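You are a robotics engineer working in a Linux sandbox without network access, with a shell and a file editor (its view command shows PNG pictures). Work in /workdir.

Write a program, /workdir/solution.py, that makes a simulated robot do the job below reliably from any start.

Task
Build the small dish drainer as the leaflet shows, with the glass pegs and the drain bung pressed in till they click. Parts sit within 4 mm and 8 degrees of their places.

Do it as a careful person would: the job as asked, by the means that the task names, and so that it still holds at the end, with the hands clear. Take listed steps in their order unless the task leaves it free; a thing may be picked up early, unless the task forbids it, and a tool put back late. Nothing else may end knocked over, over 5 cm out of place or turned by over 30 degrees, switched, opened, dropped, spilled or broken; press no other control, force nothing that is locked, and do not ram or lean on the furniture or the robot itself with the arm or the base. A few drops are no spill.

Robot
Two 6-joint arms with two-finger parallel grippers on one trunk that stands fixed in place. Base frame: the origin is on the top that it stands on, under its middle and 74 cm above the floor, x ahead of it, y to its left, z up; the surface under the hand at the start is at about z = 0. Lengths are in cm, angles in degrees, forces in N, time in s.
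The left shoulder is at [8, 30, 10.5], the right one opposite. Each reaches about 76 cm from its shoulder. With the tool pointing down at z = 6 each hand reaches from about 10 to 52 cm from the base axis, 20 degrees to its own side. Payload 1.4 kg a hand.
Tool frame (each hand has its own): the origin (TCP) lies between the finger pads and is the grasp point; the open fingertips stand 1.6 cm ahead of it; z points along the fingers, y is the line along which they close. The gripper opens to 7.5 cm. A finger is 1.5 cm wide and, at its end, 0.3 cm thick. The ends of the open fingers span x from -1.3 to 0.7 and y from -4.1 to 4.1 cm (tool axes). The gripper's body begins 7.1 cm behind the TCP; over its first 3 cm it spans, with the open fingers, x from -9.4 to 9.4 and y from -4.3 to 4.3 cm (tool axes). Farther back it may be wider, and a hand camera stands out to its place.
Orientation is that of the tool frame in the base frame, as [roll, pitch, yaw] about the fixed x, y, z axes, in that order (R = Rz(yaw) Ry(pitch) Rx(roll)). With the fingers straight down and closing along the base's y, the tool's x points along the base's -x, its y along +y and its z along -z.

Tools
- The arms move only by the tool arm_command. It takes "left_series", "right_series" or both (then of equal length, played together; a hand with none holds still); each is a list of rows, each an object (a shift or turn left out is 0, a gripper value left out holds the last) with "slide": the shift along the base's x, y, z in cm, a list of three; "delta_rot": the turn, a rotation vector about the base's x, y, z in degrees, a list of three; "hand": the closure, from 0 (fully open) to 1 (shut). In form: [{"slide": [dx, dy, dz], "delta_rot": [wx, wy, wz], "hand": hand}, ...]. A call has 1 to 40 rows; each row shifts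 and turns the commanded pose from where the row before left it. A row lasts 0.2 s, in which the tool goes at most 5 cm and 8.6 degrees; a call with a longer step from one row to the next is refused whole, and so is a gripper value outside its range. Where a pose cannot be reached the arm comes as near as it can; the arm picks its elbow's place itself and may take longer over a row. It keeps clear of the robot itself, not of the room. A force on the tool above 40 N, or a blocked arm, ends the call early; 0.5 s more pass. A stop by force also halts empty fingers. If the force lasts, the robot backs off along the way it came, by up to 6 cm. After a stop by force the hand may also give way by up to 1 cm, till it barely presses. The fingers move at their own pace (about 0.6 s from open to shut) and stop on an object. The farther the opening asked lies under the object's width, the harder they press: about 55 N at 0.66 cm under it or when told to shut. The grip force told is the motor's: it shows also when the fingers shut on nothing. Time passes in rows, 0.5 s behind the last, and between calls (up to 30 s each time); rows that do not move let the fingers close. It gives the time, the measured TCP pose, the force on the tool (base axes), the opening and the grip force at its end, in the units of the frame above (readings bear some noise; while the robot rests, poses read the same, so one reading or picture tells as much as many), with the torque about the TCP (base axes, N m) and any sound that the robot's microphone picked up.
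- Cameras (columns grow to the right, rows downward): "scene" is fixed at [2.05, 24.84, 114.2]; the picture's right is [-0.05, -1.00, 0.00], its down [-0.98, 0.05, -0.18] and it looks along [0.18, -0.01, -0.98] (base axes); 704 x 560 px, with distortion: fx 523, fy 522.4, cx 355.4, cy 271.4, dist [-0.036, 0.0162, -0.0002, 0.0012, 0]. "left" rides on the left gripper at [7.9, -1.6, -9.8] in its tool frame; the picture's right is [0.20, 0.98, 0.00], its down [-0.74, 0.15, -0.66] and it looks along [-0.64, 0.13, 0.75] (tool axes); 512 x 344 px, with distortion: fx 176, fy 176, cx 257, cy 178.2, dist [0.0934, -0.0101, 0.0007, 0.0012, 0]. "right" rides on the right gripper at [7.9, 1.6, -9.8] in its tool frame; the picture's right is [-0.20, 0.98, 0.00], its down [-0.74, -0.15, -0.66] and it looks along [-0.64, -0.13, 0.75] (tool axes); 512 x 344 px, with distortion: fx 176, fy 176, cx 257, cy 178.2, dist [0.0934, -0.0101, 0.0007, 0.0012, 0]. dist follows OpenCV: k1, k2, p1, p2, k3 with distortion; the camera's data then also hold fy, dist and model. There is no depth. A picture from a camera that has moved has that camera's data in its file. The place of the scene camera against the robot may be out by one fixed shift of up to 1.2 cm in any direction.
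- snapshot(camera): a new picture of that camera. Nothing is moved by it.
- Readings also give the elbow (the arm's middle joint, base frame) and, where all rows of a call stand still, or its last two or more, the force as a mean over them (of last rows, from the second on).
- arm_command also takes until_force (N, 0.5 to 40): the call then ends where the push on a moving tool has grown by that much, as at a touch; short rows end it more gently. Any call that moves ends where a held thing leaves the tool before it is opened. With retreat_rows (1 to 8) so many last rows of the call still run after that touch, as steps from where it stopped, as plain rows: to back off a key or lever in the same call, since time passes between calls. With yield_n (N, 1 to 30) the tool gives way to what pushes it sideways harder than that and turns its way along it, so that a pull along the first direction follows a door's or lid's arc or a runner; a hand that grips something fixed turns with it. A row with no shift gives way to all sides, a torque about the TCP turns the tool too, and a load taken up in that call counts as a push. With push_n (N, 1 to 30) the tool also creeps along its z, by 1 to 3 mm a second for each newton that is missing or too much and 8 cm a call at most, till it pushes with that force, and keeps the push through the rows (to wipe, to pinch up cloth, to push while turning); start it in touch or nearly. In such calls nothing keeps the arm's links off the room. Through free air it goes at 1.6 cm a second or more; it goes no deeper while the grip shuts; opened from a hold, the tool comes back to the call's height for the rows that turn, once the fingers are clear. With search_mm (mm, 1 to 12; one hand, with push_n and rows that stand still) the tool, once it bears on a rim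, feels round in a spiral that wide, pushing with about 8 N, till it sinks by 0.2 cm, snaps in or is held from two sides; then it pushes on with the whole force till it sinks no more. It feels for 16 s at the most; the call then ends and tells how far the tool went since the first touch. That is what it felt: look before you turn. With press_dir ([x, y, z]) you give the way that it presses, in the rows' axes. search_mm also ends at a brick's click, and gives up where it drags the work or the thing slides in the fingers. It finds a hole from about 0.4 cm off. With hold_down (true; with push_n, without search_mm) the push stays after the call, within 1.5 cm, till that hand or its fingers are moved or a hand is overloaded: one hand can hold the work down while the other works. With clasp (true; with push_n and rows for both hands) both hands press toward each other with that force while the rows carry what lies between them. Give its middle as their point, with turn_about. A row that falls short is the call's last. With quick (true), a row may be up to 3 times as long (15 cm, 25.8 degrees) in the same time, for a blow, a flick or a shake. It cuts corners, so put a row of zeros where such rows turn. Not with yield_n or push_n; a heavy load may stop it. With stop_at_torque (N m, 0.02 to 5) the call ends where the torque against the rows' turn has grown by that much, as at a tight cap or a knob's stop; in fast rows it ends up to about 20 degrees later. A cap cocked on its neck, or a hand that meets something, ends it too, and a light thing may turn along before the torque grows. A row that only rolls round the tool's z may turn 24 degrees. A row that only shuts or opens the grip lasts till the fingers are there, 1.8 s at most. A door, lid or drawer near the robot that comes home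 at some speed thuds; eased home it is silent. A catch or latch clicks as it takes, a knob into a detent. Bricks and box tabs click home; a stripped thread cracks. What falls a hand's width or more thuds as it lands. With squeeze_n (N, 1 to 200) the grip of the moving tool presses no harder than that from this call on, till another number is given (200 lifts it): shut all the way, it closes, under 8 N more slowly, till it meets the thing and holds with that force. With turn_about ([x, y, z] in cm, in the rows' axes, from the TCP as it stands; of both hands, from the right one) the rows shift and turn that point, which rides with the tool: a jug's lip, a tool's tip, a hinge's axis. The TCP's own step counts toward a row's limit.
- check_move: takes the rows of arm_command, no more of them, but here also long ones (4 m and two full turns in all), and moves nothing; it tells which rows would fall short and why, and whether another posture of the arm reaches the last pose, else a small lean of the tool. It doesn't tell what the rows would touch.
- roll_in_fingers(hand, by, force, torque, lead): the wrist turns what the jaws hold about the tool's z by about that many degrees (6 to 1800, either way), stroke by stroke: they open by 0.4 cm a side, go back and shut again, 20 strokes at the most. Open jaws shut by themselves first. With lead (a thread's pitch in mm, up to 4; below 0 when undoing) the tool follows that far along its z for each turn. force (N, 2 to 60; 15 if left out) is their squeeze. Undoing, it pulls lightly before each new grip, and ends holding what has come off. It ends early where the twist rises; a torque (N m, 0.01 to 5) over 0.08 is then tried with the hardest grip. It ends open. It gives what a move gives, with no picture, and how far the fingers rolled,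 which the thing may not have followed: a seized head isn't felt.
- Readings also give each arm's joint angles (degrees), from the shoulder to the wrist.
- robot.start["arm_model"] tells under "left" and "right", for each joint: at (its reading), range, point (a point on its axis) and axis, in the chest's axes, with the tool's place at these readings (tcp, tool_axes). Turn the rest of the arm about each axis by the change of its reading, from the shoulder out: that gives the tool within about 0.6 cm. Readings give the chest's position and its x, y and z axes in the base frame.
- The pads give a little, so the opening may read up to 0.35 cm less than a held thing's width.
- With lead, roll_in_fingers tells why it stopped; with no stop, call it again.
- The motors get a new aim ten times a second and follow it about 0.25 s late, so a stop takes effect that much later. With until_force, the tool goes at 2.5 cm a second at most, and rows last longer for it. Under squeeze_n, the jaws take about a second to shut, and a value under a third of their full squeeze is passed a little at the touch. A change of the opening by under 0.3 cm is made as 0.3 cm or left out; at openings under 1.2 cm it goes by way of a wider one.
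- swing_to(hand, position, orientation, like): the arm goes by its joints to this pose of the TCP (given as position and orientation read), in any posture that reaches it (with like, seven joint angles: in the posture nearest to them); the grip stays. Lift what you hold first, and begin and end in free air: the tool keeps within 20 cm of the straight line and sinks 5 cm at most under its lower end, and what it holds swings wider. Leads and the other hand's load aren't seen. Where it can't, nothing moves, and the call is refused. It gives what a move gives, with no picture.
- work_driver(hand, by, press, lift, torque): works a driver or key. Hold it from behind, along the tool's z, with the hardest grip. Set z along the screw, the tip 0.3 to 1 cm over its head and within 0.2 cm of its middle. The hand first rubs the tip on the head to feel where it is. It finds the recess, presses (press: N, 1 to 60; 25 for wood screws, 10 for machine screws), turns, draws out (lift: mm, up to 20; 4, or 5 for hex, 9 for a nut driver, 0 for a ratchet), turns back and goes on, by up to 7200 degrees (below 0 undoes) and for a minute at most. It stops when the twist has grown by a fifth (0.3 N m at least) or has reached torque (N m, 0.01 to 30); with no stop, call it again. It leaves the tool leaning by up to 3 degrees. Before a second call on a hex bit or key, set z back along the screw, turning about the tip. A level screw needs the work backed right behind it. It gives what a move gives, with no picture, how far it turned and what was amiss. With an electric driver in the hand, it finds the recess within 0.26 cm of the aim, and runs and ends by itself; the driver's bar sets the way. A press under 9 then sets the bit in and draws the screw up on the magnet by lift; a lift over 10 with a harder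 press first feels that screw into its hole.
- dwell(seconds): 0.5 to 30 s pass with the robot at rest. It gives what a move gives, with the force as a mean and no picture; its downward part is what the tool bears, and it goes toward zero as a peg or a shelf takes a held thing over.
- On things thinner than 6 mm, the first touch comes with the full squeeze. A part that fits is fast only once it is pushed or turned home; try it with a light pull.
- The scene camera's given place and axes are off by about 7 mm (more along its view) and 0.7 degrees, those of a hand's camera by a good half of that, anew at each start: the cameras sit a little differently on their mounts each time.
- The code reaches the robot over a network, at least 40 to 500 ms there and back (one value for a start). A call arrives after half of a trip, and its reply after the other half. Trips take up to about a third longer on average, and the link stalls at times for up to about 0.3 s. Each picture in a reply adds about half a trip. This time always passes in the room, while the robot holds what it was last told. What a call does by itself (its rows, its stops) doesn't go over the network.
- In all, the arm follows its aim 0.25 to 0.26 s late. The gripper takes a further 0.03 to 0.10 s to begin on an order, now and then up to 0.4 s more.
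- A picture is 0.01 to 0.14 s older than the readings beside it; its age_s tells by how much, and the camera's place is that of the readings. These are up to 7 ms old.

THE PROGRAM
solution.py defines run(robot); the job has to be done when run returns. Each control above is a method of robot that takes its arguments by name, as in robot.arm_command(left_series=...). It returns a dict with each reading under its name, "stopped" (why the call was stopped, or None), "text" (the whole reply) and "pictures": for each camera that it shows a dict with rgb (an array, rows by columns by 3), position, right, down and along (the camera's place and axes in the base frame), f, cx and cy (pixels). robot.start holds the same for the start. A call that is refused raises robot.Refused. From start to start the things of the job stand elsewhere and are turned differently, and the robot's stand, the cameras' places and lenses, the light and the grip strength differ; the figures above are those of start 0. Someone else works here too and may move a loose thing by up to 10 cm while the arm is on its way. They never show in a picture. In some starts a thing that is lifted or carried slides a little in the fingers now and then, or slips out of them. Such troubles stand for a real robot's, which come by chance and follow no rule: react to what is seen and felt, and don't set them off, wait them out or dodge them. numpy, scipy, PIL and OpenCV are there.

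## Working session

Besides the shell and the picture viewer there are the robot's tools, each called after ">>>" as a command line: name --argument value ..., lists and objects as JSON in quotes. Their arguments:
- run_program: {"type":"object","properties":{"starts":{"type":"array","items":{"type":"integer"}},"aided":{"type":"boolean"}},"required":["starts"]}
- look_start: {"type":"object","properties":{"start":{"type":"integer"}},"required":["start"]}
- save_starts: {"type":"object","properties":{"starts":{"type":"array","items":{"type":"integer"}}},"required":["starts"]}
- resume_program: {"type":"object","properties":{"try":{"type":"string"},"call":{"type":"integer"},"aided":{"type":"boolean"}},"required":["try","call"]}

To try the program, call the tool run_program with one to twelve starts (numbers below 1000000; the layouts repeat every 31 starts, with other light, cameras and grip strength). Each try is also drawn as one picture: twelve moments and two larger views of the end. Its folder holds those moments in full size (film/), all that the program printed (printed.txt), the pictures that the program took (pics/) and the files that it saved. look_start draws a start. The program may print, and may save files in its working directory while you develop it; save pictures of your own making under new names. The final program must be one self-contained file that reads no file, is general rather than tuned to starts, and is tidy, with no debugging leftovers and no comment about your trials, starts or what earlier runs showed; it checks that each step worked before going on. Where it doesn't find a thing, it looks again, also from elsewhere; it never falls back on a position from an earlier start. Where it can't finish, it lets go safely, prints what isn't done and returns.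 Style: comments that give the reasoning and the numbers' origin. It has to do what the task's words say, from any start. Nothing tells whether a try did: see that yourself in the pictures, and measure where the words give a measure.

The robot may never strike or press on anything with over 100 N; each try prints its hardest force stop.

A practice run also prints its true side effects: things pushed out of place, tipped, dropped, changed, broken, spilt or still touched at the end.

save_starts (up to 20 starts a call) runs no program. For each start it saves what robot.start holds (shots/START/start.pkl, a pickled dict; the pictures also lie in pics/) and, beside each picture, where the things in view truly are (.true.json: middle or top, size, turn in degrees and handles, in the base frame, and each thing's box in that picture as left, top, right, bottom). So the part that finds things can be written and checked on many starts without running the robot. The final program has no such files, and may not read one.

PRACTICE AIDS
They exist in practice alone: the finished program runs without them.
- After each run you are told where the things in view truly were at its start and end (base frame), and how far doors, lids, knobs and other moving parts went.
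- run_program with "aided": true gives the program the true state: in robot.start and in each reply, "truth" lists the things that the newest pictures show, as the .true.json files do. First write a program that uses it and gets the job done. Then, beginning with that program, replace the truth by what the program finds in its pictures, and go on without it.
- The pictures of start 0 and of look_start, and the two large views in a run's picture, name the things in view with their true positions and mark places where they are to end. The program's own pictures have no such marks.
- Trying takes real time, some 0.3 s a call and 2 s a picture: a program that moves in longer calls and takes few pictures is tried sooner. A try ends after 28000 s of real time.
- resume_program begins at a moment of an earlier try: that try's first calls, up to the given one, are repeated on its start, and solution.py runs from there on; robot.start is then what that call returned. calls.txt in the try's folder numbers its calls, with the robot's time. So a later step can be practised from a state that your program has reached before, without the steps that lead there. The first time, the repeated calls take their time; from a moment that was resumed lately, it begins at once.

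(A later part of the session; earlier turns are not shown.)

View /workdir/v/m.png

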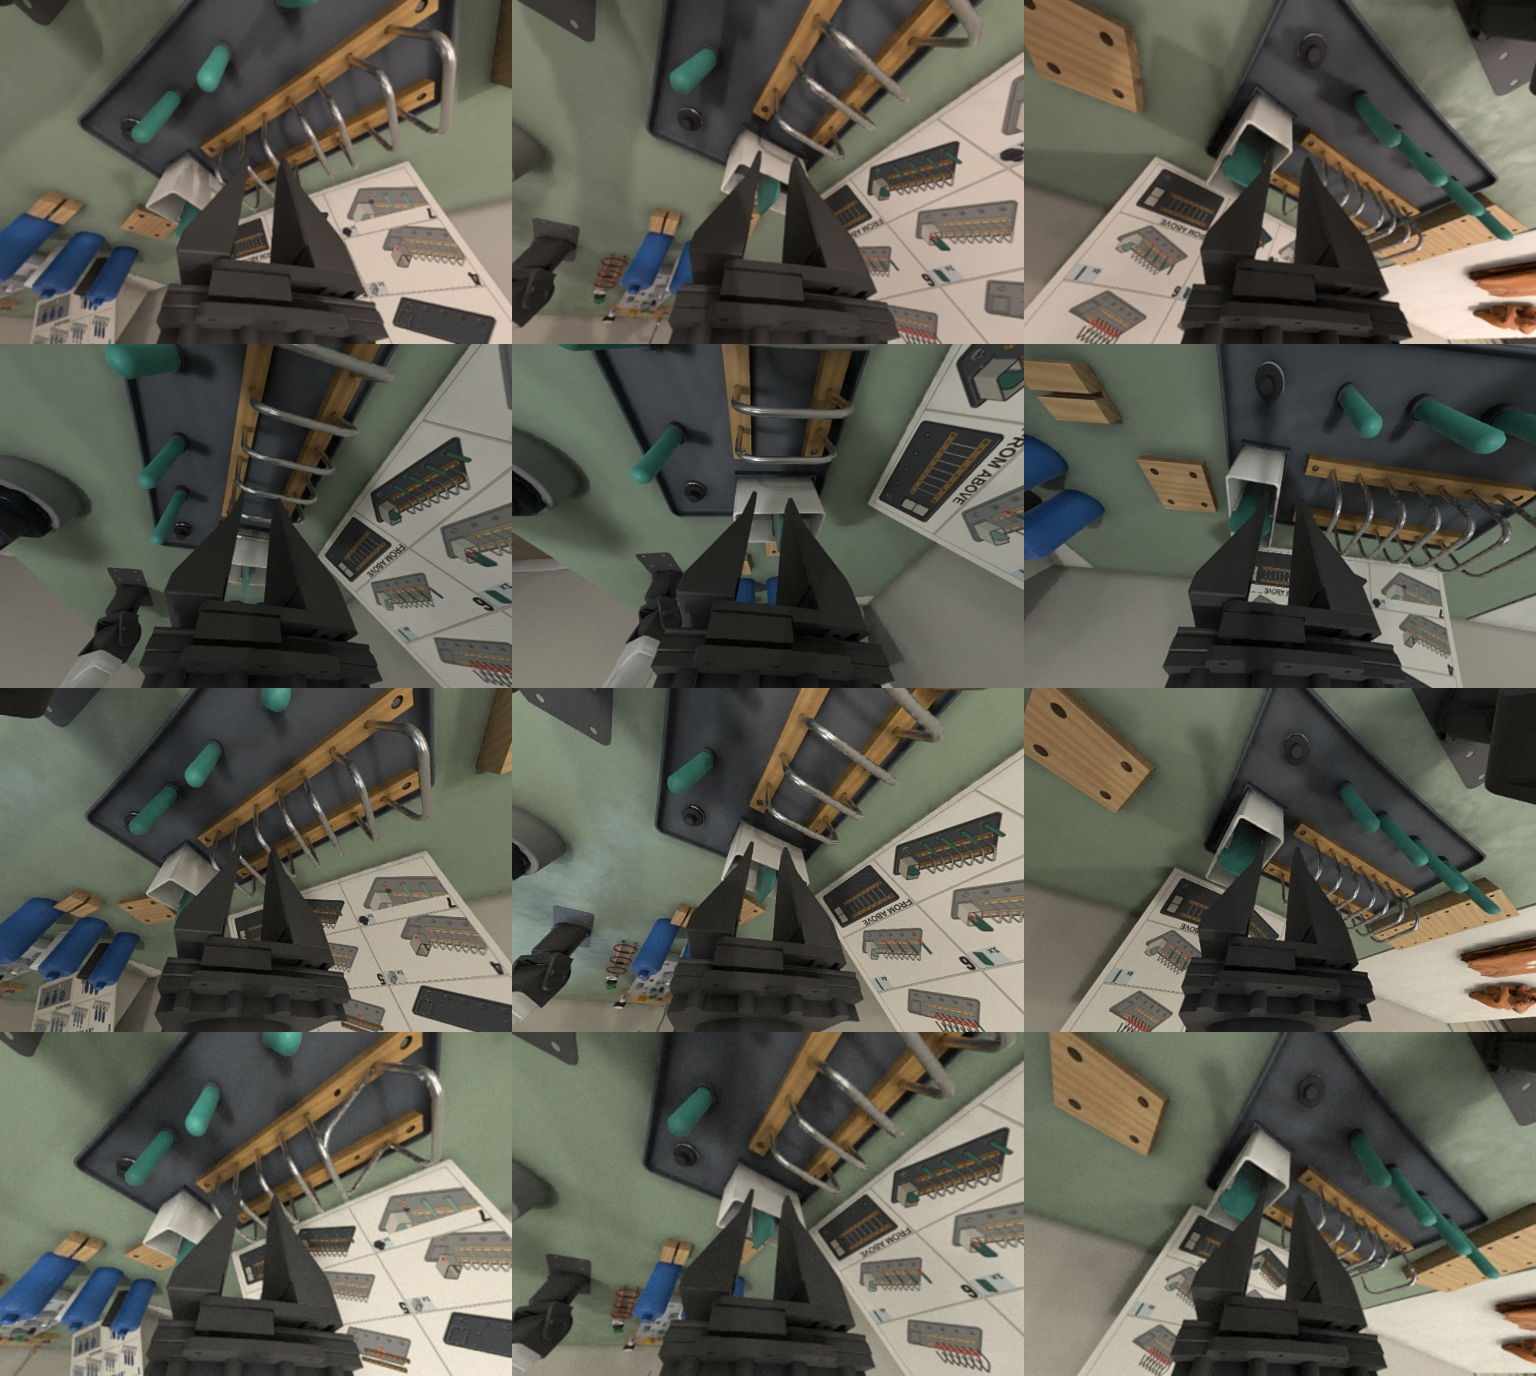

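```bash
cd /workdir && rm -rf src_032 && cp -r src src_032 && grep -nE "say\(|#D|Ex\b|DROP" solution.py; tail -12 solution.py
```

```text
852:        strange = cv2.morphologyEx(np.uint8(~self.bare), cv2.MORPH_OPEN, np.ones((3, 3)))
            if self.review():
                return


def run(robot):
    job = Job(robot)
    try:
        job.build()
        job.park()
    except Trouble as trouble:
        print(f'Giving up: {trouble}.')
    print(f"Not done: {', '.join(job.left)}." if job.left else 'All parts are in their seats.')
```

>>> run_program --starts '[1012,1013,1014,1015,1016,1017,1018,1019,1020,1021,1022,1023]'

```text
start 1012: the program ran to its end; ended at 1052 s after 521 calls; force stops 0; side effects: none; picture: runs/032_start1012/film.png
truly, at the start (base frame, cm): drainer base middle [25.8, 31.7, 1.2], turned -89.0 degrees; drainer rail middle [43.1, 53.8, 0.9], turned -91.0 degrees; drainer rail middle [43.6, 13.3, 0.9], turned -93.0 degrees; plate hoop middle [16.5, 61.0, 5.1], turned 2.0 degrees; plate hoop middle [23.3, 61.3, 5.1], turned 2.0 degrees; plate hoop middle [26.7, 61.4, 5.1], turned 2.0 degrees; plate hoop middle [30.1, 61.6, 5.1], turned 2.0 degrees; plate hoop middle [33.5, 61.7, 5.1], turned 2.0 degrees; plate hoop middle [36.9, 61.9, 5.1], turned 2.0 degrees; cutlery cup middle [16.9, 6.6, 4.3], turned -95.0 degrees; cup divider middle [23.9, -7.1, 5.7], turned -111.0 degrees; glass peg middle [31.0, 3.1, 5.6], turned -81.0 degrees; glass peg middle [36.6, 4.0, 5.6], turned -81.0 degrees; glass peg middle [31.9, -2.4, 5.6], turned -81.0 degrees; glass peg middle [37.4, -1.5, 5.6], turned -81.0 degrees; drain bung middle [10.4, -4.7, 1.3], turned -66.0 degrees
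truly, at the end (base frame, cm): drainer base middle [25.8, 31.6, 1.2], turned -89.0 degrees; drainer rail middle [34.7, 36.4, 1.7], turned -89.0 degrees; drainer rail middle [25.7, 36.1, 1.7], turned 91.0 degrees; plate hoop middle [30.3, 26.1, 5.5], turned -88.0 degrees; plate hoop middle [30.3, 29.4, 5.5], turned -89.0 degrees; plate hoop middle [30.2, 32.9, 5.5], turned -89.0 degrees; plate hoop middle [30.1, 36.3, 5.5], turned -89.0 degrees; plate hoop middle [30.0, 39.6, 5.5], turned -89.0 degrees; plate hoop middle [30.0, 43.0, 5.5], turned -89.0 degrees; plate hoop middle [29.9, 46.5, 5.5], turned -89.0 degrees; cutlery cup middle [30.5, 16.8, 5.1], turned -89.0 degrees; cup divider middle [30.6, 16.8, 6.5], turned -89.0 degrees; glass peg middle [18.0, 47.0, 6.1], turned 21.0 degrees; glass peg middle [18.3, 32.0, 6.1], turned 21.0 degrees; glass peg middle [18.1, 39.5, 6.1], turned 41.0 degrees; glass peg middle [18.5, 24.5, 6.1], turned 1.0 degrees
Starting over: the base is not at its place.
All parts are in their seats.

start 1013: the program ran to its end; ended at 910 s after 453 calls; force stops 0; side effects: none; picture: runs/032_start1013/film.png
truly, at the start (base frame, cm): drainer base middle [30.0, 37.1, 1.2], turned -86.0 degrees; drainer rail middle [46.4, 54.5, 0.9], turned -88.0 degrees; drainer rail middle [49.0, 22.0, 0.9], turned -90.0 degrees; plate hoop middle [12.1, 67.9, 5.1], turned -5.0 degrees; plate hoop middle [15.5, 67.6, 5.1], turned -5.0 degrees; plate hoop middle [18.9, 67.3, 5.1], turned -5.0 degrees; plate hoop middle [22.2, 67.0, 5.1], turned -5.0 degrees; plate hoop middle [25.6, 66.6, 5.1], turned -5.0 degrees; plate hoop middle [29.0, 66.3, 5.1], turned -5.0 degrees; plate hoop middle [32.4, 66.0, 5.1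], turned -5.0 degrees; cutlery cup middle [22.6, 10.3, 4.3], turned -100.0 degrees; cup divider middle [30.0, 1.9, 5.7], turned -88.0 degrees; glass peg middle [37.4, 10.4, 5.6], turned -87.0 degrees; glass peg middle [42.9, 10.7, 5.6], turned -87.0 degrees; glass peg middle [37.6, 4.8, 5.6], turned -87.0 degrees; glass peg middle [43.2, 5.1, 5.6], turned -87.0 degrees
truly, at the end (base frame, cm): drainer base middle [30.0, 37.1, 1.2], turned -86.0 degrees; drainer rail middle [38.6, 42.3, 1.7], turned -86.0 degrees; drainer rail middle [29.6, 41.6, 1.7], turned -86.0 degrees; plate hoop middle [34.8, 31.8, 5.5], turned -86.0 degrees; plate hoop middle [34.5, 35.2, 5.5], turned -86.0 degrees; plate hoop middle [34.3, 38.6, 5.5], turned -86.0 degrees; plate hoop middle [34.0, 42.0, 5.5], turned -86.0 degrees; plate hoop middle [33.8, 45.3, 5.5], turned -86.0 degrees; plate hoop middle [33.5, 48.7, 5.5], turned -86.0 degrees; plate hoop middle [33.4, 51.9, 5.5], turned -86.0 degrees; cutlery cup middle [35.5, 22.6, 5.1], turned -86.0 degrees; cup divider middle [35.5, 22.6, 6.5], turned -85.0 degrees; glass peg middle [21.3, 52.0, 6.1], turned -16.0 degrees; glass peg middle [22.5, 37.0, 6.1], turned -36.0 degrees; glass peg middle [21.9, 44.5, 6.1], turned -16.0 degrees; glass peg middle [23.0, 29.6, 6.1], turned -96.0 degrees
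All parts are in their seats.

start 1014: the program ran to its end; ended at 1283 s after 550 calls; force stops 0; side effects: none; picture: runs/032_start1014/film.png
truly, at the start (base frame, cm): drainer base middle [26.6, 32.6, 1.2], turned -98.0 degrees; drainer rail middle [44.0, 48.0, 0.9], turned -90.0 degrees; drainer rail middle [44.0, 17.0, 0.9], turned -90.0 degrees; plate hoop middle [10.5, 66.4, 5.1], turned -11.0 degrees; plate hoop middle [20.5, 64.4, 5.1], turned -11.0 degrees; plate hoop middle [23.9, 63.8, 5.1], turned -11.0 degrees; plate hoop middle [27.2, 63.2, 5.1], turned -11.0 degrees; plate hoop middle [30.5, 62.5, 5.1], turned -11.0 degrees; cutlery cup middle [20.0, 5.5, 4.3], turned -96.0 degrees; cup divider middle [23.9, -3.6, 5.7], turned -107.0 degrees; glass peg middle [33.7, 2.9, 5.6], turned -113.0 degrees; glass peg middle [38.8, 0.7, 5.6], turned -113.0 degrees; glass peg middle [31.5, -2.3, 5.6], turned -113.0 degrees; glass peg middle [36.6, -4.5, 5.6], turned -113.0 degrees; black filter cartridge middle [42.5, -25.5, 4.0], turned -90.0 degrees; white filter cartridge middle [33.5, -25.5, 4.0], turned -90.0 degrees
truly, at the end (base frame, cm): drainer base middle [26.6, 32.6, 1.2], turned -98.0 degrees; drainer rail middle [36.1, 35.9, 1.7], turned -98.0 degrees; drainer rail middle [27.2, 37.1, 1.7], turned 82.0 degrees; plate hoop middle [30.2, 26.4, 5.5], turned -98.0 degrees; plate hoop middle [30.6, 29.8, 5.5], turned -98.0 degrees; plate hoop middle [31.1, 33.1, 5.5], turned -98.0 degrees; plate hoop middle [31.6, 36.5, 5.5], turned -98.0 degrees; plate hoop middle [32.1, 39.6, 5.5], turned -98.0 degrees; plate hoop middle [32.5, 43.2, 5.5], turned -98.0 degrees; plate hoop middle [33.1, 46.8, 5.5], turned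 -98.0 degrees; cutlery cup middle [28.9, 17.2, 5.1], turned -98.0 degrees; cup divider middle [28.9, 17.2, 6.5], turned -98.0 degrees; glass peg middle [20.3, 41.6, 6.1], turned -18.0 degrees; glass peg middle [18.2, 26.7, 6.1], turned -18.0 degrees; glass peg middle [21.3, 49.0, 6.1], turned -18.0 degrees; glass peg middle [19.2, 34.1, 6.1], turned -98.0 degrees
All parts are in their seats.

start 1015: the program ran to its end; ended at 977 s after 516 calls; force stops 0; side effects: none; picture: runs/032_start1015/film.png
truly, at the start (base frame, cm): drainer base middle [27.3, 32.4, 1.2], turned -94.0 degrees; drainer rail middle [44.1, 50.3, 0.9], turned -93.0 degrees; drainer rail middle [44.7, 15.3, 0.9], turned -91.0 degrees; plate hoop middle [8.8, 64.4, 5.1], turned -7.0 degrees; plate hoop middle [12.2, 64.0, 5.1], turned -7.0 degrees; plate hoop middle [15.6, 63.5, 5.1], turned -7.0 degrees; plate hoop middle [18.9, 63.1, 5.1], turned -7.0 degrees; plate hoop middle [22.3, 62.7, 5.1], turned -7.0 degrees; plate hoop middle [25.7, 62.3, 5.1], turned -7.0 degrees; plate hoop middle [29.1, 61.9, 5.1], turned -7.0 degrees; cutlery cup middle [12.9, 4.6, 4.3], turned -90.0 degrees; cup divider middle [35.0, -7.4, 5.7], turned -65.0 degrees; glass peg middle [31.2, 6.8, 5.6], turned -85.0 degrees; glass peg middle [36.8, 7.3, 5.6], turned -85.0 degrees; glass peg middle [31.7, 1.2, 5.6], turned -85.0 degrees; glass peg middle [37.3, 1.7, 5.6], turned -85.0 degrees
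truly, at the end (base frame, cm): drainer base middle [27.3, 32.4, 1.2], turned -94.0 degrees; drainer rail middle [36.5, 36.3, 1.7], turned -94.0 degrees; drainer rail middle [27.5, 36.9, 1.7], turned -94.0 degrees; plate hoop middle [31.3, 26.5, 5.5], turned -94.0 degrees; plate hoop middle [31.5, 29.8, 5.5], turned -94.0 degrees; plate hoop middle [31.7, 33.2, 5.5], turned -93.0 degrees; plate hoop middle [32.0, 36.8, 5.5], turned -94.0 degrees; plate hoop middle [32.2, 40.0, 5.5], turned -94.0 degrees; plate hoop middle [32.4, 43.6, 5.5], turned -94.0 degrees; plate hoop middle [32.7, 47.0, 5.5], turned -94.0 degrees; cutlery cup middle [30.7, 17.1, 5.1], turned -94.0 degrees; cup divider middle [30.7, 17.1, 6.5], turned -94.0 degrees; glass peg middle [20.8, 48.4, 6.1], turned 56.0 degrees; glass peg middle [19.8, 33.4, 6.1], turned -45.0 degrees; glass peg middle [20.3, 40.9, 6.1], turned -4.0 degrees; glass peg middle [19.3, 25.9, 6.1], turned -104.0 degrees
Starting over: the rail is not at its place.
All parts are in their seats.

start 1016: the program ran to its end; ended at 985 s after 491 calls; force stops 0; side effects: none; picture: runs/032_start1016/film.png
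truly, at the start (base frame, cm): drainer base middle [26.4, 33.4, 1.2], turned -87.0 degrees; drainer rail middle [43.1, 53.6, 0.9], turned -91.0 degrees; drainer rail middle [44.8, 11.7, 0.9], turned -85.0 degrees; plate hoop middle [9.0, 62.0, 5.1], turned 6.0 degrees; plate hoop middle [12.4, 62.3, 5.1], turned 6.0 degrees; plate hoop middle [15.8, 62.7, 5.1], turned 6.0 degrees; plate hoop middle [19.1, 63.0, 5.1], turned 6.0 degrees; plate hoop middle [22.5, 63.4, 5.1], turned 6.0 degrees; plate hoop middle [25.9, 63.7, 5.1], turned 6.0 degrees; plate hoop middle [29.3, 64.1, 5.1], turned 6.0 degrees; cutlery cup middle [15.1, 5.7, 4.3], turned -106.0 degrees; cup divider middle [30.1, -5.5, 5.7], turned -110.0 degrees; glass peg middle [32.9, 8.1, 5.6], turned -94.0 degrees; glass peg middle [38.5, 7.7, 5.6], turned -94.0 degrees; glass peg middle [32.5, 2.5, 5.6], turned -94.0 degrees; glass peg middle [38.1, 2.1, 5.6], turned -94.0 degrees
truly, at the end (base frame, cm): drainer base middle [26.4, 33.4, 1.2], turned -87.0 degrees; drainer rail middle [35.1, 38.3, 1.7], turned -87.0 degrees; drainer rail middle [26.1, 37.9, 1.7], turned 93.0 degrees; plate hoop middle [31.1, 27.9, 5.5], turned -87.0 degrees; plate hoop middle [30.9, 31.5, 5.5], turned -87.0 degrees; plate hoop middle [30.7, 34.9, 5.5], turned -87.0 degrees; plate hoop middle [30.5, 38.1, 5.5], turned -87.0 degrees; plate hoop middle [30.3, 41.5, 5.5], turned -87.0 degrees; plate hoop middle [30.1, 45.1, 5.5], turned -87.0 degrees; plate hoop middle [29.9, 48.5, 5.5], turned -87.0 degrees; cutlery cup middle [31.6, 18.7, 5.1], turned -87.0 degrees; cup divider middle [31.7, 18.8, 6.5], turned -87.0 degrees; glass peg middle [18.4, 40.9, 6.1], turned -46.0 degrees; glass peg middle [19.3, 25.9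, 6.1], turned -86.0 degrees; glass peg middle [18.0, 48.4, 6.1], turned 53.0 degrees; glass peg middle [18.9, 33.4, 6.1], turned -46.0 degrees
All parts are in their seats.

start 1017: the program ran to its end; ended at 1369 s after 672 calls; force stops 0; side effects: none; picture: runs/032_start1017/film.png
truly, at the start (base frame, cm): drainer base middle [26.9, 34.0, 1.2], turned -85.0 degrees; drainer rail middle [43.6, 52.7, 0.9], turned -90.0 degrees; drainer rail middle [44.0, 17.0, 0.9], turned -90.0 degrees; plate hoop middle [16.5, 62.7, 5.1], turned 7.0 degrees; plate hoop middle [19.9, 63.0, 5.1], turned 7.0 degrees; plate hoop middle [23.3, 63.4, 5.1], turned 7.0 degrees; plate hoop middle [26.6, 63.8, 5.1], turned 7.0 degrees; plate hoop middle [30.0, 64.2, 5.1], turned 7.0 degrees; plate hoop middle [33.4, 64.6, 5.1], turned 7.0 degrees; cutlery cup middle [17.6, 4.8, 4.3], turned -93.0 degrees; cup divider middle [23.7, -7.6, 5.7], turned -81.0 degrees; glass peg middle [31.9, 3.2, 5.6], turned -71.0 degrees; glass peg middle [37.2, 5.0, 5.6], turned -71.0 degrees; glass peg middle [33.7, -2.1, 5.6], turned -71.0 degrees; glass peg middle [39.0, -0.3, 5.6], turned -71.0 degrees; drain bung middle [11.1, -4.9, 1.3], turned -52.0 degrees
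truly, at the end (base frame, cm): drainer base middle [26.9, 34.0, 1.2], turned -85.0 degrees; drainer rail middle [35.5, 39.2, 1.7], turned -85.0 degrees; drainer rail middle [26.5, 38.5, 1.7], turned 95.0 degrees; plate hoop middle [31.8, 28.9, 5.5], turned -85.0 degrees; plate hoop middle [31.5, 32.1, 5.5], turned -85.0 degrees; plate hoop middle [31.2, 35.5, 5.5], turned -85.0 degrees; plate hoop middle [30.9, 38.9, 5.5], turned -85.0 degrees; plate hoop middle [30.6, 42.4, 5.5], turned -85.0 degrees; plate hoop middle [30.3, 45.8, 5.5], turned -85.0 degrees; plate hoop middle [30.1, 49.0, 5.5], turned -85.0 degrees; cutlery cup middle [32.6, 19.5, 5.1], turned -85.0 degrees; cup divider middle [32.7, 19.4, 6.5], turned -85.0 degrees; glass peg middle [18.1, 48.8, 6.1], turned -15.0 degrees; glass peg middle [19.4, 33.8, 6.1], turned -15.0 degrees; glass peg middle [18.8, 41.3, 6.1], turned 45.0 degrees; glass peg middle [20.1, 26.4, 6.1], turned -95.0 degrees
All parts are in their seats.

start 1018: the program ran to its end; ended at 1580 s after 670 calls; force stops 0; side effects: none; picture: runs/032_start1018/film.png
truly, at the start (base frame, cm): drainer base middle [27.6, 11.5, 1.2], turned -92.0 degrees; drainer rail middle [43.6, 26.8, 0.9], turned -92.0 degrees; drainer rail middle [43.7, -2.7, 0.9], turned -93.0 degrees; plate hoop middle [12.0, 47.9, 5.1], turned -16.0 degrees; plate hoop middle [15.3, 46.9, 5.1], turned -16.0 degrees; plate hoop middle [21.8, 45.0, 5.1], turned -16.0 degrees; plate hoop middle [25.0, 44.0, 5.1], turned -16.0 degrees; plate hoop middle [28.3, 43.1, 5.1], turned -16.0 degrees; plate hoop middle [31.6, 42.1, 5.1], turned -16.0 degrees; cutlery cup middle [18.4, -15.9, 4.3], turned -91.0 degrees; cup divider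 middle [23.5, -25.2, 5.7], turned -82.0 degrees; glass peg middle [31.0, -13.8, 5.6], turned -91.0 degrees; glass peg middle [36.6, -13.9, 5.6], turned -91.0 degrees; glass peg middle [30.9, -19.4, 5.6], turned -91.0 degrees; glass peg middle [36.5, -19.5, 5.6], turned -91.0 degrees; drain bung middle [4.3, -14.9, 1.3], turned -125.0 degrees
truly, at the end (base frame, cm): drainer base middle [27.6, 11.5, 1.2], turned -92.0 degrees; drainer rail middle [36.7, 15.6, 1.7], turned -92.0 degrees; drainer rail middle [27.7, 15.9, 1.7], turned -92.0 degrees; plate hoop middle [31.8, 5.5, 5.5], turned -92.0 degrees; plate hoop middle [31.9, 8.9, 5.5], turned -92.0 degrees; plate hoop middle [32.1, 12.3, 5.5], turned -92.0 degrees; plate hoop middle [32.2, 15.7, 5.5], turned -92.0 degrees; plate hoop middle [32.3, 19.4, 5.5], turned -92.0 degrees; plate hoop middle [32.4, 22.8, 5.5], turned -92.0 degrees; plate hoop middle [32.5, 26.0, 5.5], turned -92.0 degrees; cutlery cup middle [31.6, -3.8, 5.1], turned -92.0 degrees; cup divider middle [31.6, -3.8, 6.5], turned -92.0 degrees; glass peg middle [20.4, 19.7, 6.1], turned -102.0 degrees; glass peg middle [19.9, 4.7, 6.1], turned -2.0 degrees; glass peg middle [20.7, 27.2, 6.1], turned 17.0 degrees; glass peg middle [20.1, 12.2, 6.1], turned -42.0 degrees
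Starting over: the rail slipped out of the fingers.
Starting over: the rail slipped out of the fingers.
All parts are in their seats.

start 1019: the program ran to its end; ended at 1066 s after 529 calls; force stops 0; side effects: none; picture: runs/032_start1019/film.png
truly, at the start (base frame, cm): drainer base middle [26.0, 31.7, 1.2], turned -90.0 degrees; drainer rail middle [45.2, 47.8, 0.9], turned -93.0 degrees; drainer rail middle [43.6, 16.1, 0.9], turned -90.0 degrees; plate hoop middle [13.5, 65.7, 5.1], turned -3.0 degrees; plate hoop middle [16.9, 65.5, 5.1], turned -3.0 degrees; plate hoop middle [20.3, 65.3, 5.1], turned -3.0 degrees; plate hoop middle [23.7, 65.1, 5.1], turned -3.0 degrees; plate hoop middle [27.1, 64.9, 5.1], turned -3.0 degrees; plate hoop middle [30.5, 64.7, 5.1], turned -3.0 degrees; plate hoop middle [33.9, 64.5, 5.1], turned -3.0 degrees; cutlery cup middle [19.4, 5.8, 4.3], turned -99.0 degrees; cup divider middle [26.8, -6.4, 5.7], turned -94.0 degrees; glass peg middle [33.3, 7.5, 5.6], turned -104.0 degrees; glass peg middle [38.8, 6.1, 5.6], turned -104.0 degrees; glass peg middle [31.9, 2.0, 5.6], turned -104.0 degrees; glass peg middle [37.4, 0.6, 5.6], turned -104.0 degrees
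truly, at the end (base frame, cm): drainer base middle [26.0, 31.7, 1.2], turned -90.0 degrees; drainer rail middle [35.0, 36.2, 1.7], turned -90.0 degrees; drainer rail middle [26.0, 36.2, 1.7], turned 90.0 degrees; plate hoop middle [30.5, 25.9, 5.5], turned -90.0 degrees; plate hoop middle [30.5, 29.5, 5.5], turned -90.0 degrees; plate hoop middle [30.5, 32.8, 5.5], turned -90.0 degrees; plate hoop middle [30.5, 36.3, 5.5], turned -90.0 degrees; plate hoop middle [30.4, 39.6, 5.5], turned -90.0 degrees; plate hoop middle [30.5, 43.0, 5.5], turned -90.0 degrees; plate hoop middle [30.5, 46.4, 5.5], turned -90.0 degrees; cutlery cup middle [30.5, 16.8, 5.1], turned -90.0 degrees; cup divider middle [30.5, 16.8, 6.5], turned -90.0 degrees; glass peg middle [18.5, 39.7, 6.1], turned -50.0 degrees; glass peg middle [18.6, 24.7, 6.1], turned -91.0 degrees; glass peg middle [18.5, 47.2, 6.1], turned 31.0 degrees; glass peg middle [18.5, 32.2, 6.1], turned -50.0 degrees
All parts are in their seats.

start 1020: the program ran to its end; ended at 2286 s after 867 calls; force stops 0; side effects: none; picture: runs/032_start1020/film.png
truly, at the start (base frame, cm): drainer base middle [25.9, 33.9, 1.2], turned -84.0 degrees; drainer rail middle [44.4, 49.9, 0.9], turned -88.0 degrees; drainer rail middle [43.3, 17.2, 0.9], turned -89.0 degrees; plate hoop middle [15.0, 65.8, 5.1], turned -1.0 degrees; plate hoop middle [18.4, 65.8, 5.1], turned -1.0 degrees; plate hoop middle [21.8, 65.7, 5.1], turned -1.0 degrees; plate hoop middle [25.2, 65.7, 5.1], turned -1.0 degrees; plate hoop middle [28.6, 65.6, 5.1], turned -1.0 degrees; plate hoop middle [32.0, 65.6, 5.1], turned -1.0 degrees; plate hoop middle [35.4, 65.6, 5.1], turned -1.0 degrees; cutlery cup middle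 [21.1, 5.8, 4.3], turned -69.0 degrees; cup divider middle [26.6, -8.5, 5.7], turned -88.0 degrees; glass peg middle [32.8, 5.1, 5.6], turned -103.0 degrees; glass peg middle [38.3, 3.8, 5.6], turned -103.0 degrees; glass peg middle [31.5, -0.4, 5.6], turned -103.0 degrees; glass peg middle [37.0, -1.7, 5.6], turned -103.0 degrees
truly, at the end (base frame, cm): drainer base middle [24.4, 34.3, 1.2], turned -90.0 degrees; drainer rail middle [33.3, 38.8, 1.7], turned -90.0 degrees; drainer rail middle [24.3, 38.8, 1.7], turned 90.0 degrees; plate hoop middle [29.0, 28.8, 5.5], turned -90.0 degrees; plate hoop middle [28.9, 32.2, 5.5], turned -90.0 degrees; plate hoop middle [28.9, 35.4, 5.5], turned -90.0 degrees; plate hoop middle [28.9, 38.8, 5.5], turned -90.0 degrees; plate hoop middle [28.8, 42.4, 5.5], turned -90.0 degrees; plate hoop middle [28.8, 45.8, 5.5], turned -90.0 degrees; plate hoop middle [28.8, 49.0, 5.5], turned -90.0 degrees; cutlery cup middle [29.1, 19.2, 5.1], turned -89.0 degrees; cup divider middle [29.1, 19.2, 6.5], turned -89.0 degrees; glass peg middle [16.8, 42.2, 6.1], turned -30.0 degrees; glass peg middle [16.9, 27.2, 6.1], turned -89.0 degrees; glass peg middle [16.7, 49.7, 6.1], turned -50.0 degrees; glass peg middle [16.9, 34.7, 6.1], turned -110.0 degrees
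Starting over: the base is not at its place.
Starting over: the bung did not stay in its seat.
Starting over: the bung was wedged, and had to be dragged clear.
Starting over: the bung was not between the fingers, which shut to 2.4 cm.
All parts are in their seats.

start 1021: the program ran to its end; ended at 1444 s after 636 calls; force stops 0; side effects: none; picture: runs/032_start1021/film.png
truly, at the start (base frame, cm): drainer base middle [27.3, 31.6, 1.2], turned -96.0 degrees; drainer rail middle [44.6, 46.2, 0.9], turned -90.0 degrees; drainer rail middle [44.0, 17.0, 0.9], turned -90.0 degrees; plate hoop middle [12.2, 64.3, 5.1], turned 7.0 degrees; plate hoop middle [15.6, 64.7, 5.1], turned 7.0 degrees; plate hoop middle [18.9, 65.1, 5.1], turned 7.0 degrees; plate hoop middle [22.3, 65.5, 5.1], turned 7.0 degrees; plate hoop middle [25.7, 65.8, 5.1], turned 7.0 degrees; plate hoop middle [29.1, 66.2, 5.1], turned 7.0 degrees; plate hoop middle [32.4, 66.6, 5.1], turned 7.0 degrees; cutlery cup middle [15.4, 6.0, 4.3], turned -90.0 degrees; cup divider middle [24.4, -6.9, 5.7], turned -87.0 degrees; glass peg middle [31.1, 4.5, 5.6], turned -84.0 degrees; glass peg middle [36.7, 5.1, 5.6], turned -84.0 degrees; glass peg middle [31.7, -1.1, 5.6], turned -84.0 degrees; glass peg middle [37.3, -0.5, 5.6], turned -84.0 degrees
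truly, at the end (base frame, cm): drainer base middle [27.3, 31.6, 1.2], turned -96.0 degrees; drainer rail middle [36.7, 35.1, 1.7], turned -96.0 degrees; drainer rail middle [27.7, 36.0, 1.7], turned 84.0 degrees; plate hoop middle [31.1, 25.4, 5.5], turned -96.0 degrees; plate hoop middle [31.4, 28.8, 5.5], turned -96.0 degrees; plate hoop middle [31.8, 32.0, 5.5], turned -96.0 degrees; plate hoop middle [32.1, 35.6, 5.5], turned -96.0 degrees; plate hoop middle [32.5, 39.0, 5.5], turned -96.0 degrees; plate hoop middle [32.8, 42.1, 5.5], turned -96.0 degrees; plate hoop middle [33.2, 45.9, 5.5], turned -96.0 degrees; cutlery cup middle [30.1, 16.3, 5.1], turned -96.0 degrees; cup divider middle [30.1, 16.3, 6.5], turned -96.0 degrees; glass peg middle [21.4, 47.8, 6.1], turned 34.0 degrees; glass peg middle [19.9, 32.9, 6.1], turned -46.0 degrees; glass peg middle [20.7, 40.3, 6.1], turned 13.0 degrees; glass peg middle [19.1, 25.4, 6.1], turned -106.0 degrees
All parts are in their seats.

start 1022: the program ran to its end; ended at 1090 s after 516 calls; force stops 0; side effects: none; picture: runs/032_start1022/film.png
truly, at the start (base frame, cm): drainer base middle [28.2, 32.1, 1.2], turned -91.0 degrees; drainer rail middle [44.0, 48.0, 0.9], turned -90.0 degrees; drainer rail middle [44.0, 16.5, 0.9], turned -89.0 degrees; plate hoop middle [12.0, 60.3, 5.1], turned 14.0 degrees; plate hoop middle [15.3, 61.1, 5.1], turned 14.0 degrees; plate hoop middle [18.6, 61.9, 5.1], turned 14.0 degrees; plate hoop middle [21.9, 62.7, 5.1], turned 14.0 degrees; plate hoop middle [25.2, 63.6, 5.1], turned 14.0 degrees; plate hoop middle [28.5, 64.4, 5.1], turned 14.0 degrees; plate hoop middle [31.8, 65.2, 5.1], turned 14.0 degrees; cutlery cup middle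 [18.1, 6.5, 4.3], turned -98.0 degrees; cup divider middle [24.3, -7.4, 5.7], turned -86.0 degrees; glass peg middle [32.0, 3.8, 5.6], turned -93.0 degrees; glass peg middle [31.7, -1.8, 5.6], turned -93.0 degrees; glass peg middle [37.3, -2.1, 5.6], turned -93.0 degrees; drain bung middle [4.6, 9.0, 1.3], turned -68.0 degrees
truly, at the end (base frame, cm): drainer base middle [28.2, 32.1, 1.2], turned -91.0 degrees; drainer rail middle [37.2, 36.4, 1.7], turned -91.0 degrees; drainer rail middle [28.2, 36.7, 1.7], turned 89.0 degrees; plate hoop middle [32.5, 26.4, 5.5], turned -92.0 degrees; plate hoop middle [32.6, 29.5, 5.5], turned -92.0 degrees; plate hoop middle [32.6, 32.9, 5.5], turned -92.0 degrees; plate hoop middle [32.7, 36.6, 5.5], turned -91.0 degrees; plate hoop middle [32.8, 39.7, 5.5], turned -92.0 degrees; plate hoop middle [32.8, 43.3, 5.5], turned -92.0 degrees; plate hoop middle [32.9, 46.7, 5.5], turned -91.0 degrees; cutlery cup middle [32.3, 17.0, 5.1], turned -91.0 degrees; cup divider middle [32.3, 16.9, 6.5], turned -91.0 degrees; glass peg middle [20.9, 40.3, 6.1], turned -30.0 degrees; glass peg middle [20.5, 25.3, 6.1], turned -31.0 degrees; glass peg middle [21.0, 47.8, 6.1], turned 9.0 degrees; glass peg middle [20.7, 32.8, 6.1], turned 29.0 degrees
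All parts are in their seats.

start 1023: the program ran to its end; ended at 1196 s after 564 calls; force stops 0; side effects: none; picture: runs/032_start1023/film.png
truly, at the start (base frame, cm): drainer base middle [27.6, 30.6, 1.2], turned -89.0 degrees; drainer rail middle [44.0, 48.0, 0.9], turned -90.0 degrees; drainer rail middle [44.0, 17.0, 0.9], turned -90.0 degrees; plate hoop middle [18.6, 64.1, 5.1], turned 10.0 degrees; plate hoop middle [21.9, 64.6, 5.1], turned 10.0 degrees; plate hoop middle [25.3, 65.2, 5.1], turned 10.0 degrees; plate hoop middle [28.6, 65.8, 5.1], turned 10.0 degrees; plate hoop middle [32.0, 66.4, 5.1], turned 10.0 degrees; plate hoop middle [35.3, 67.0, 5.1], turned 10.0 degrees; plate hoop middle [38.7, 67.6, 5.1], turned 10.0 degrees; cutlery cup middle [23.1, 4.7, 4.3], turned -87.0 degrees; cup divider middle [24.5, -6.0, 5.7], turned -69.0 degrees; glass peg middle [33.7, 6.1, 5.6], turned -96.0 degrees; glass peg middle [39.3, 5.5, 5.6], turned -96.0 degrees; glass peg middle [33.2, 0.5, 5.6], turned -96.0 degrees; glass peg middle [38.8, 0.0, 5.6], turned -96.0 degrees
truly, at the end (base frame, cm): drainer base middle [27.6, 30.6, 1.2], turned -90.0 degrees; drainer rail middle [36.5, 35.1, 1.7], turned -90.0 degrees; drainer rail middle [27.5, 35.1, 1.7], turned 90.0 degrees; plate hoop middle [32.0, 24.7, 5.5], turned -90.0 degrees; plate hoop middle [32.0, 28.3, 5.5], turned -90.0 degrees; plate hoop middle [32.0, 31.9, 5.5], turned -90.0 degrees; plate hoop middle [32.0, 35.0, 5.5], turned -90.0 degrees; plate hoop middle [32.0, 38.5, 5.5], turned -90.0 degrees; plate hoop middle [31.9, 41.9, 5.5], turned -90.0 degrees; plate hoop middle [31.9, 45.5, 5.5], turned -90.0 degrees; cutlery cup middle [32.1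, 15.7, 5.1], turned -90.0 degrees; cup divider middle [32.2, 15.6, 6.5], turned -90.0 degrees; glass peg middle [20.0, 38.5, 6.1], turned -29.0 degrees; glass peg middle [20.1, 23.5, 6.1], turned -109.0 degrees; glass peg middle [19.9, 46.0, 6.1], turned 11.0 degrees; glass peg middle [20.1, 31.0, 6.1], turned -10.0 degrees
Starting over: the base is not at its place.
Starting over: the base is not at its place.
Starting over: the base is not at its place.
All parts are in their seats.
```

```bash
cd /workdir && cmp solution.py runs/032_start1012/solution.py && echo same; cat meas.py; cat lastpics.py; ls runs/032_start1020 runs/032_start1020/pics | tail -22
```

```text
same
import numpy as np,sys
# lines: start bx by yaw | x y z x y z ...   (true middles at the end)
S=[(-4.5,y,1.7) for y in (0,9)]+[(-4.5+3.4*k,4.5,5.5) for k in range(-3,4)]+[(15,4.5,5.1),(15,4.5,6.5),(15,-7.5,2.15)]+[(x,-7.5,6.1) for x in (-15.5,-8,-.5,7)]
S=np.array(S)
for l in sys.stdin:
    if not l.strip(): continue
    h,p=l.split('|');n,bx,by,yaw=map(float,h.split());P=np.array(p.split(),float).reshape(-1,3)
    best=None
    for a in np.radians(yaw+np.linspace(-.5,.5,11)):     # the turn is told in whole degrees
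        R=np.array([[np.cos(a),-np.sin(a),0],[np.sin(a),np.cos(a),0],[0,0,1]])
        d=np.linalg.norm(((P-(bx,by,0))@R)[:,None]-S,axis=2).min(1)
        if best is None or (d**2).sum()<(best**2).sum(): best=d
    print(int(n),len(P),'listed, worst %.2f cm'%best.max(),'at z',P[best.argmax(),2])
import cv2,glob,sys,numpy as np
ims=[]
for d in sorted(glob.glob(f'runs/{sys.argv[1]}_*')):
    f=sorted(glob.glob(d+'/pics/*.png'),key=lambda s:int(s.split('/')[-1].split('_')[0]))[int(sys.argv[2])];im=cv2.imread(f)[:250]
    im=(255*(im/255.)**.7).astype(np.uint8);cv2.putText(im,d.split('start')[1],(5,20),0,.7,(0,255,255),2);ims.append(im)
while len(ims)%3: ims.append(0*ims[0])
cv2.imwrite('v/m.png',np.vstack([np.hstack(ims[k:k+3]) for k in range(0,len(ims),3)]))
897_left.json
897_left.png
900_left.json
900_left.png
905_left.json
905_left.png
910_left.json
910_left.png
912_left.json
912_left.png
914_left.json
914_left.png
926_left.json
926_left.png
928_left.json
928_left.png
930_left.json
930_left.png
932_left.json
932_left.png
934_left.json
934_left.png
```

```bash
cd /workdir && python3 meas.py <<'E'
1012 25.8 31.6 -89 | 34.7 36.4 1.7 25.7 36.1 1.7 30.3 26.1 5.5 30.3 29.4 5.5 30.2 32.9 5.5 30.1 36.3 5.5 30.0 39.6 5.5 30.0 43.0 5.5 29.9 46.5 5.5 30.5 16.8 5.1 30.6 16.8 6.5 18.0 47.0 6.1 18.3 32.0 6.1 18.1 39.5 6.1 18.5 24.5 6.1
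1013 30.0 37.1 -86 | 38.6 42.3 1.7 29.6 41.6 1.7 34.8 31.8 5.5 34.5 35.2 5.5 34.3 38.6 5.5 34.0 42.0 5.5 33.8 45.3 5.5 33.5 48.7 5.5 33.4 51.9 5.5 35.5 22.6 5.1 35.5 22.6 6.5 21.3 52.0 6.1 22.5 37.0 6.1 21.9 44.5 6.1 23.0 29.6 6.1
1014 26.6 32.6 -98 | 36.1 35.9 1.7 27.2 37.1 1.7 30.2 26.4 5.5 30.6 29.8 5.5 31.1 33.1 5.5 31.6 36.5 5.5 32.1 39.6 5.5 32.5 43.2 5.5 33.1 46.8 5.5 28.9 17.2 5.1 28.9 17.2 6.5 20.3 41.6 6.1 18.2 26.7 6.1 21.3 49.0 6.1 19.2 34.1 6.1
1015 27.3 32.4 -94 | 36.5 36.3 1.7 27.5 36.9 1.7 31.3 26.5 5.5 31.5 29.8 5.5 31.7 33.2 5.5 32.0 36.8 5.5 32.2 40.0 5.5 32.4 43.6 5.5 32.7 47.0 5.5 30.7 17.1 5.1 30.7 17.1 6.5 20.8 48.4 6.1 19.8 33.4 6.1 20.3 40.9 6.1 19.3 25.9 6.1
1016 26.4 33.4 -87 | 35.1 38.3 1.7 26.1 37.9 1.7 31.1 27.9 5.5 30.9 31.5 5.5 30.7 34.9 5.5 30.5 38.1 5.5 30.3 41.5 5.5 30.1 45.1 5.5 29.9 48.5 5.5 31.6 18.7 5.1 31.7 18.8 6.5 18.4 40.9 6.1 19.3 25.9 6.1 18.0 48.4 6.1 18.9 33.4 6.1
1017 26.9 34.0 -85 | 35.5 39.2 1.7 26.5 38.5 1.7 31.8 28.9 5.5 31.5 32.1 5.5 31.2 35.5 5.5 30.9 38.9 5.5 30.6 42.4 5.5 30.3 45.8 5.5 30.1 49.0 5.5 32.6 19.5 5.1 32.7 19.4 6.5 18.1 48.8 6.1 19.4 33.8 6.1 18.8 41.3 6.1 20.1 26.4 6.1
1018 27.6 11.5 -92 | 36.7 15.6 1.7 27.7 15.9 1.7 31.8 5.5 5.5 31.9 8.9 5.5 32.1 12.3 5.5 32.2 15.7 5.5 32.3 19.4 5.5 32.4 22.8 5.5 32.5 26.0 5.5 31.6 -3.8 5.1 31.6 -3.8 6.5 20.4 19.7 6.1 19.9 4.7 6.1 20.7 27.2 6.1 20.1 12.2 6.1
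1019 26.0 31.7 -90 | 35.0 36.2 1.7 26.0 36.2 1.7 30.5 25.9 5.5 30.5 29.5 5.5 30.5 32.8 5.5 30.5 36.3 5.5 30.4 39.6 5.5 30.5 43.0 5.5 30.5 46.4 5.5 30.5 16.8 5.1 30.5 16.8 6.5 18.5 39.7 6.1 18.6 24.7 6.1 18.5 47.2 6.1 18.5 32.2 6.1
1020 24.4 34.3 -90 | 33.3 38.8 1.7 24.3 38.8 1.7 29.0 28.8 5.5 28.9 32.2 5.5 28.9 35.4 5.5 28.9 38.8 5.5 28.8 42.4 5.5 28.8 45.8 5.5 28.8 49.0 5.5 29.1 19.2 5.1 29.1 19.2 6.5 16.8 42.2 6.1 16.9 27.2 6.1 16.7 49.7 6.1 16.9 34.7 6.1
1021 27.3 31.6 -96 | 36.7 35.1 1.7 27.7 36.0 1.7 31.1 25.4 5.5 31.4 28.8 5.5 31.8 32.0 5.5 32.1 35.6 5.5 32.5 39.0 5.5 32.8 42.1 5.5 33.2 45.9 5.5 30.1 16.3 5.1 30.1 16.3 6.5 21.4 47.8 6.1 19.9 32.9 6.1 20.7 40.3 6.1 19.1 25.4 6.1
1022 28.2 32.1 -91 | 37.2 36.4 1.7 28.2 36.7 1.7 32.5 26.4 5.5 32.6 29.5 5.5 32.6 32.9 5.5 32.7 36.6 5.5 32.8 39.7 5.5 32.8 43.3 5.5 32.9 46.7 5.5 32.3 17.0 5.1 32.3 16.9 6.5 20.9 40.3 6.1 20.5 25.3 6.1 21.0 47.8 6.1 20.7 32.8 6.1
1023 27.6 30.6 -90 | 36.5 35.1 1.7 27.5 35.1 1.7 32.0 24.7 5.5 32.0 28.3 5.5 32.0 31.9 5.5 32.0 35.0 5.5 32.0 38.5 5.5 31.9 41.9 5.5 31.9 45.5 5.5 32.1 15.7 5.1 32.2 15.6 6.5 20.0 38.5 6.1 20.1 23.5 6.1 19.9 46.0 6.1 20.1 31.0 6.1
E
python3 lastpics.py 032 -2 && cp v/m.png v/m2.png && python3 lastpics.py 032 -1
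```

```text
1012 15 listed, worst 0.17 cm at z 5.1
1013 15 listed, worst 0.21 cm at z 5.5
1014 15 listed, worst 0.26 cm at z 5.5
1015 15 listed, worst 0.23 cm at z 5.5
1016 15 listed, worst 0.21 cm at z 5.1
1017 15 listed, worst 0.20 cm at z 5.5
1018 15 listed, worst 0.19 cm at z 5.5
1019 15 listed, worst 0.11 cm at z 5.5
1020 15 listed, worst 0.17 cm at z 5.5
1021 15 listed, worst 0.31 cm at z 5.5
1022 15 listed, worst 0.23 cm at z 5.5
1023 15 listed, worst 0.28 cm at z 5.5
```

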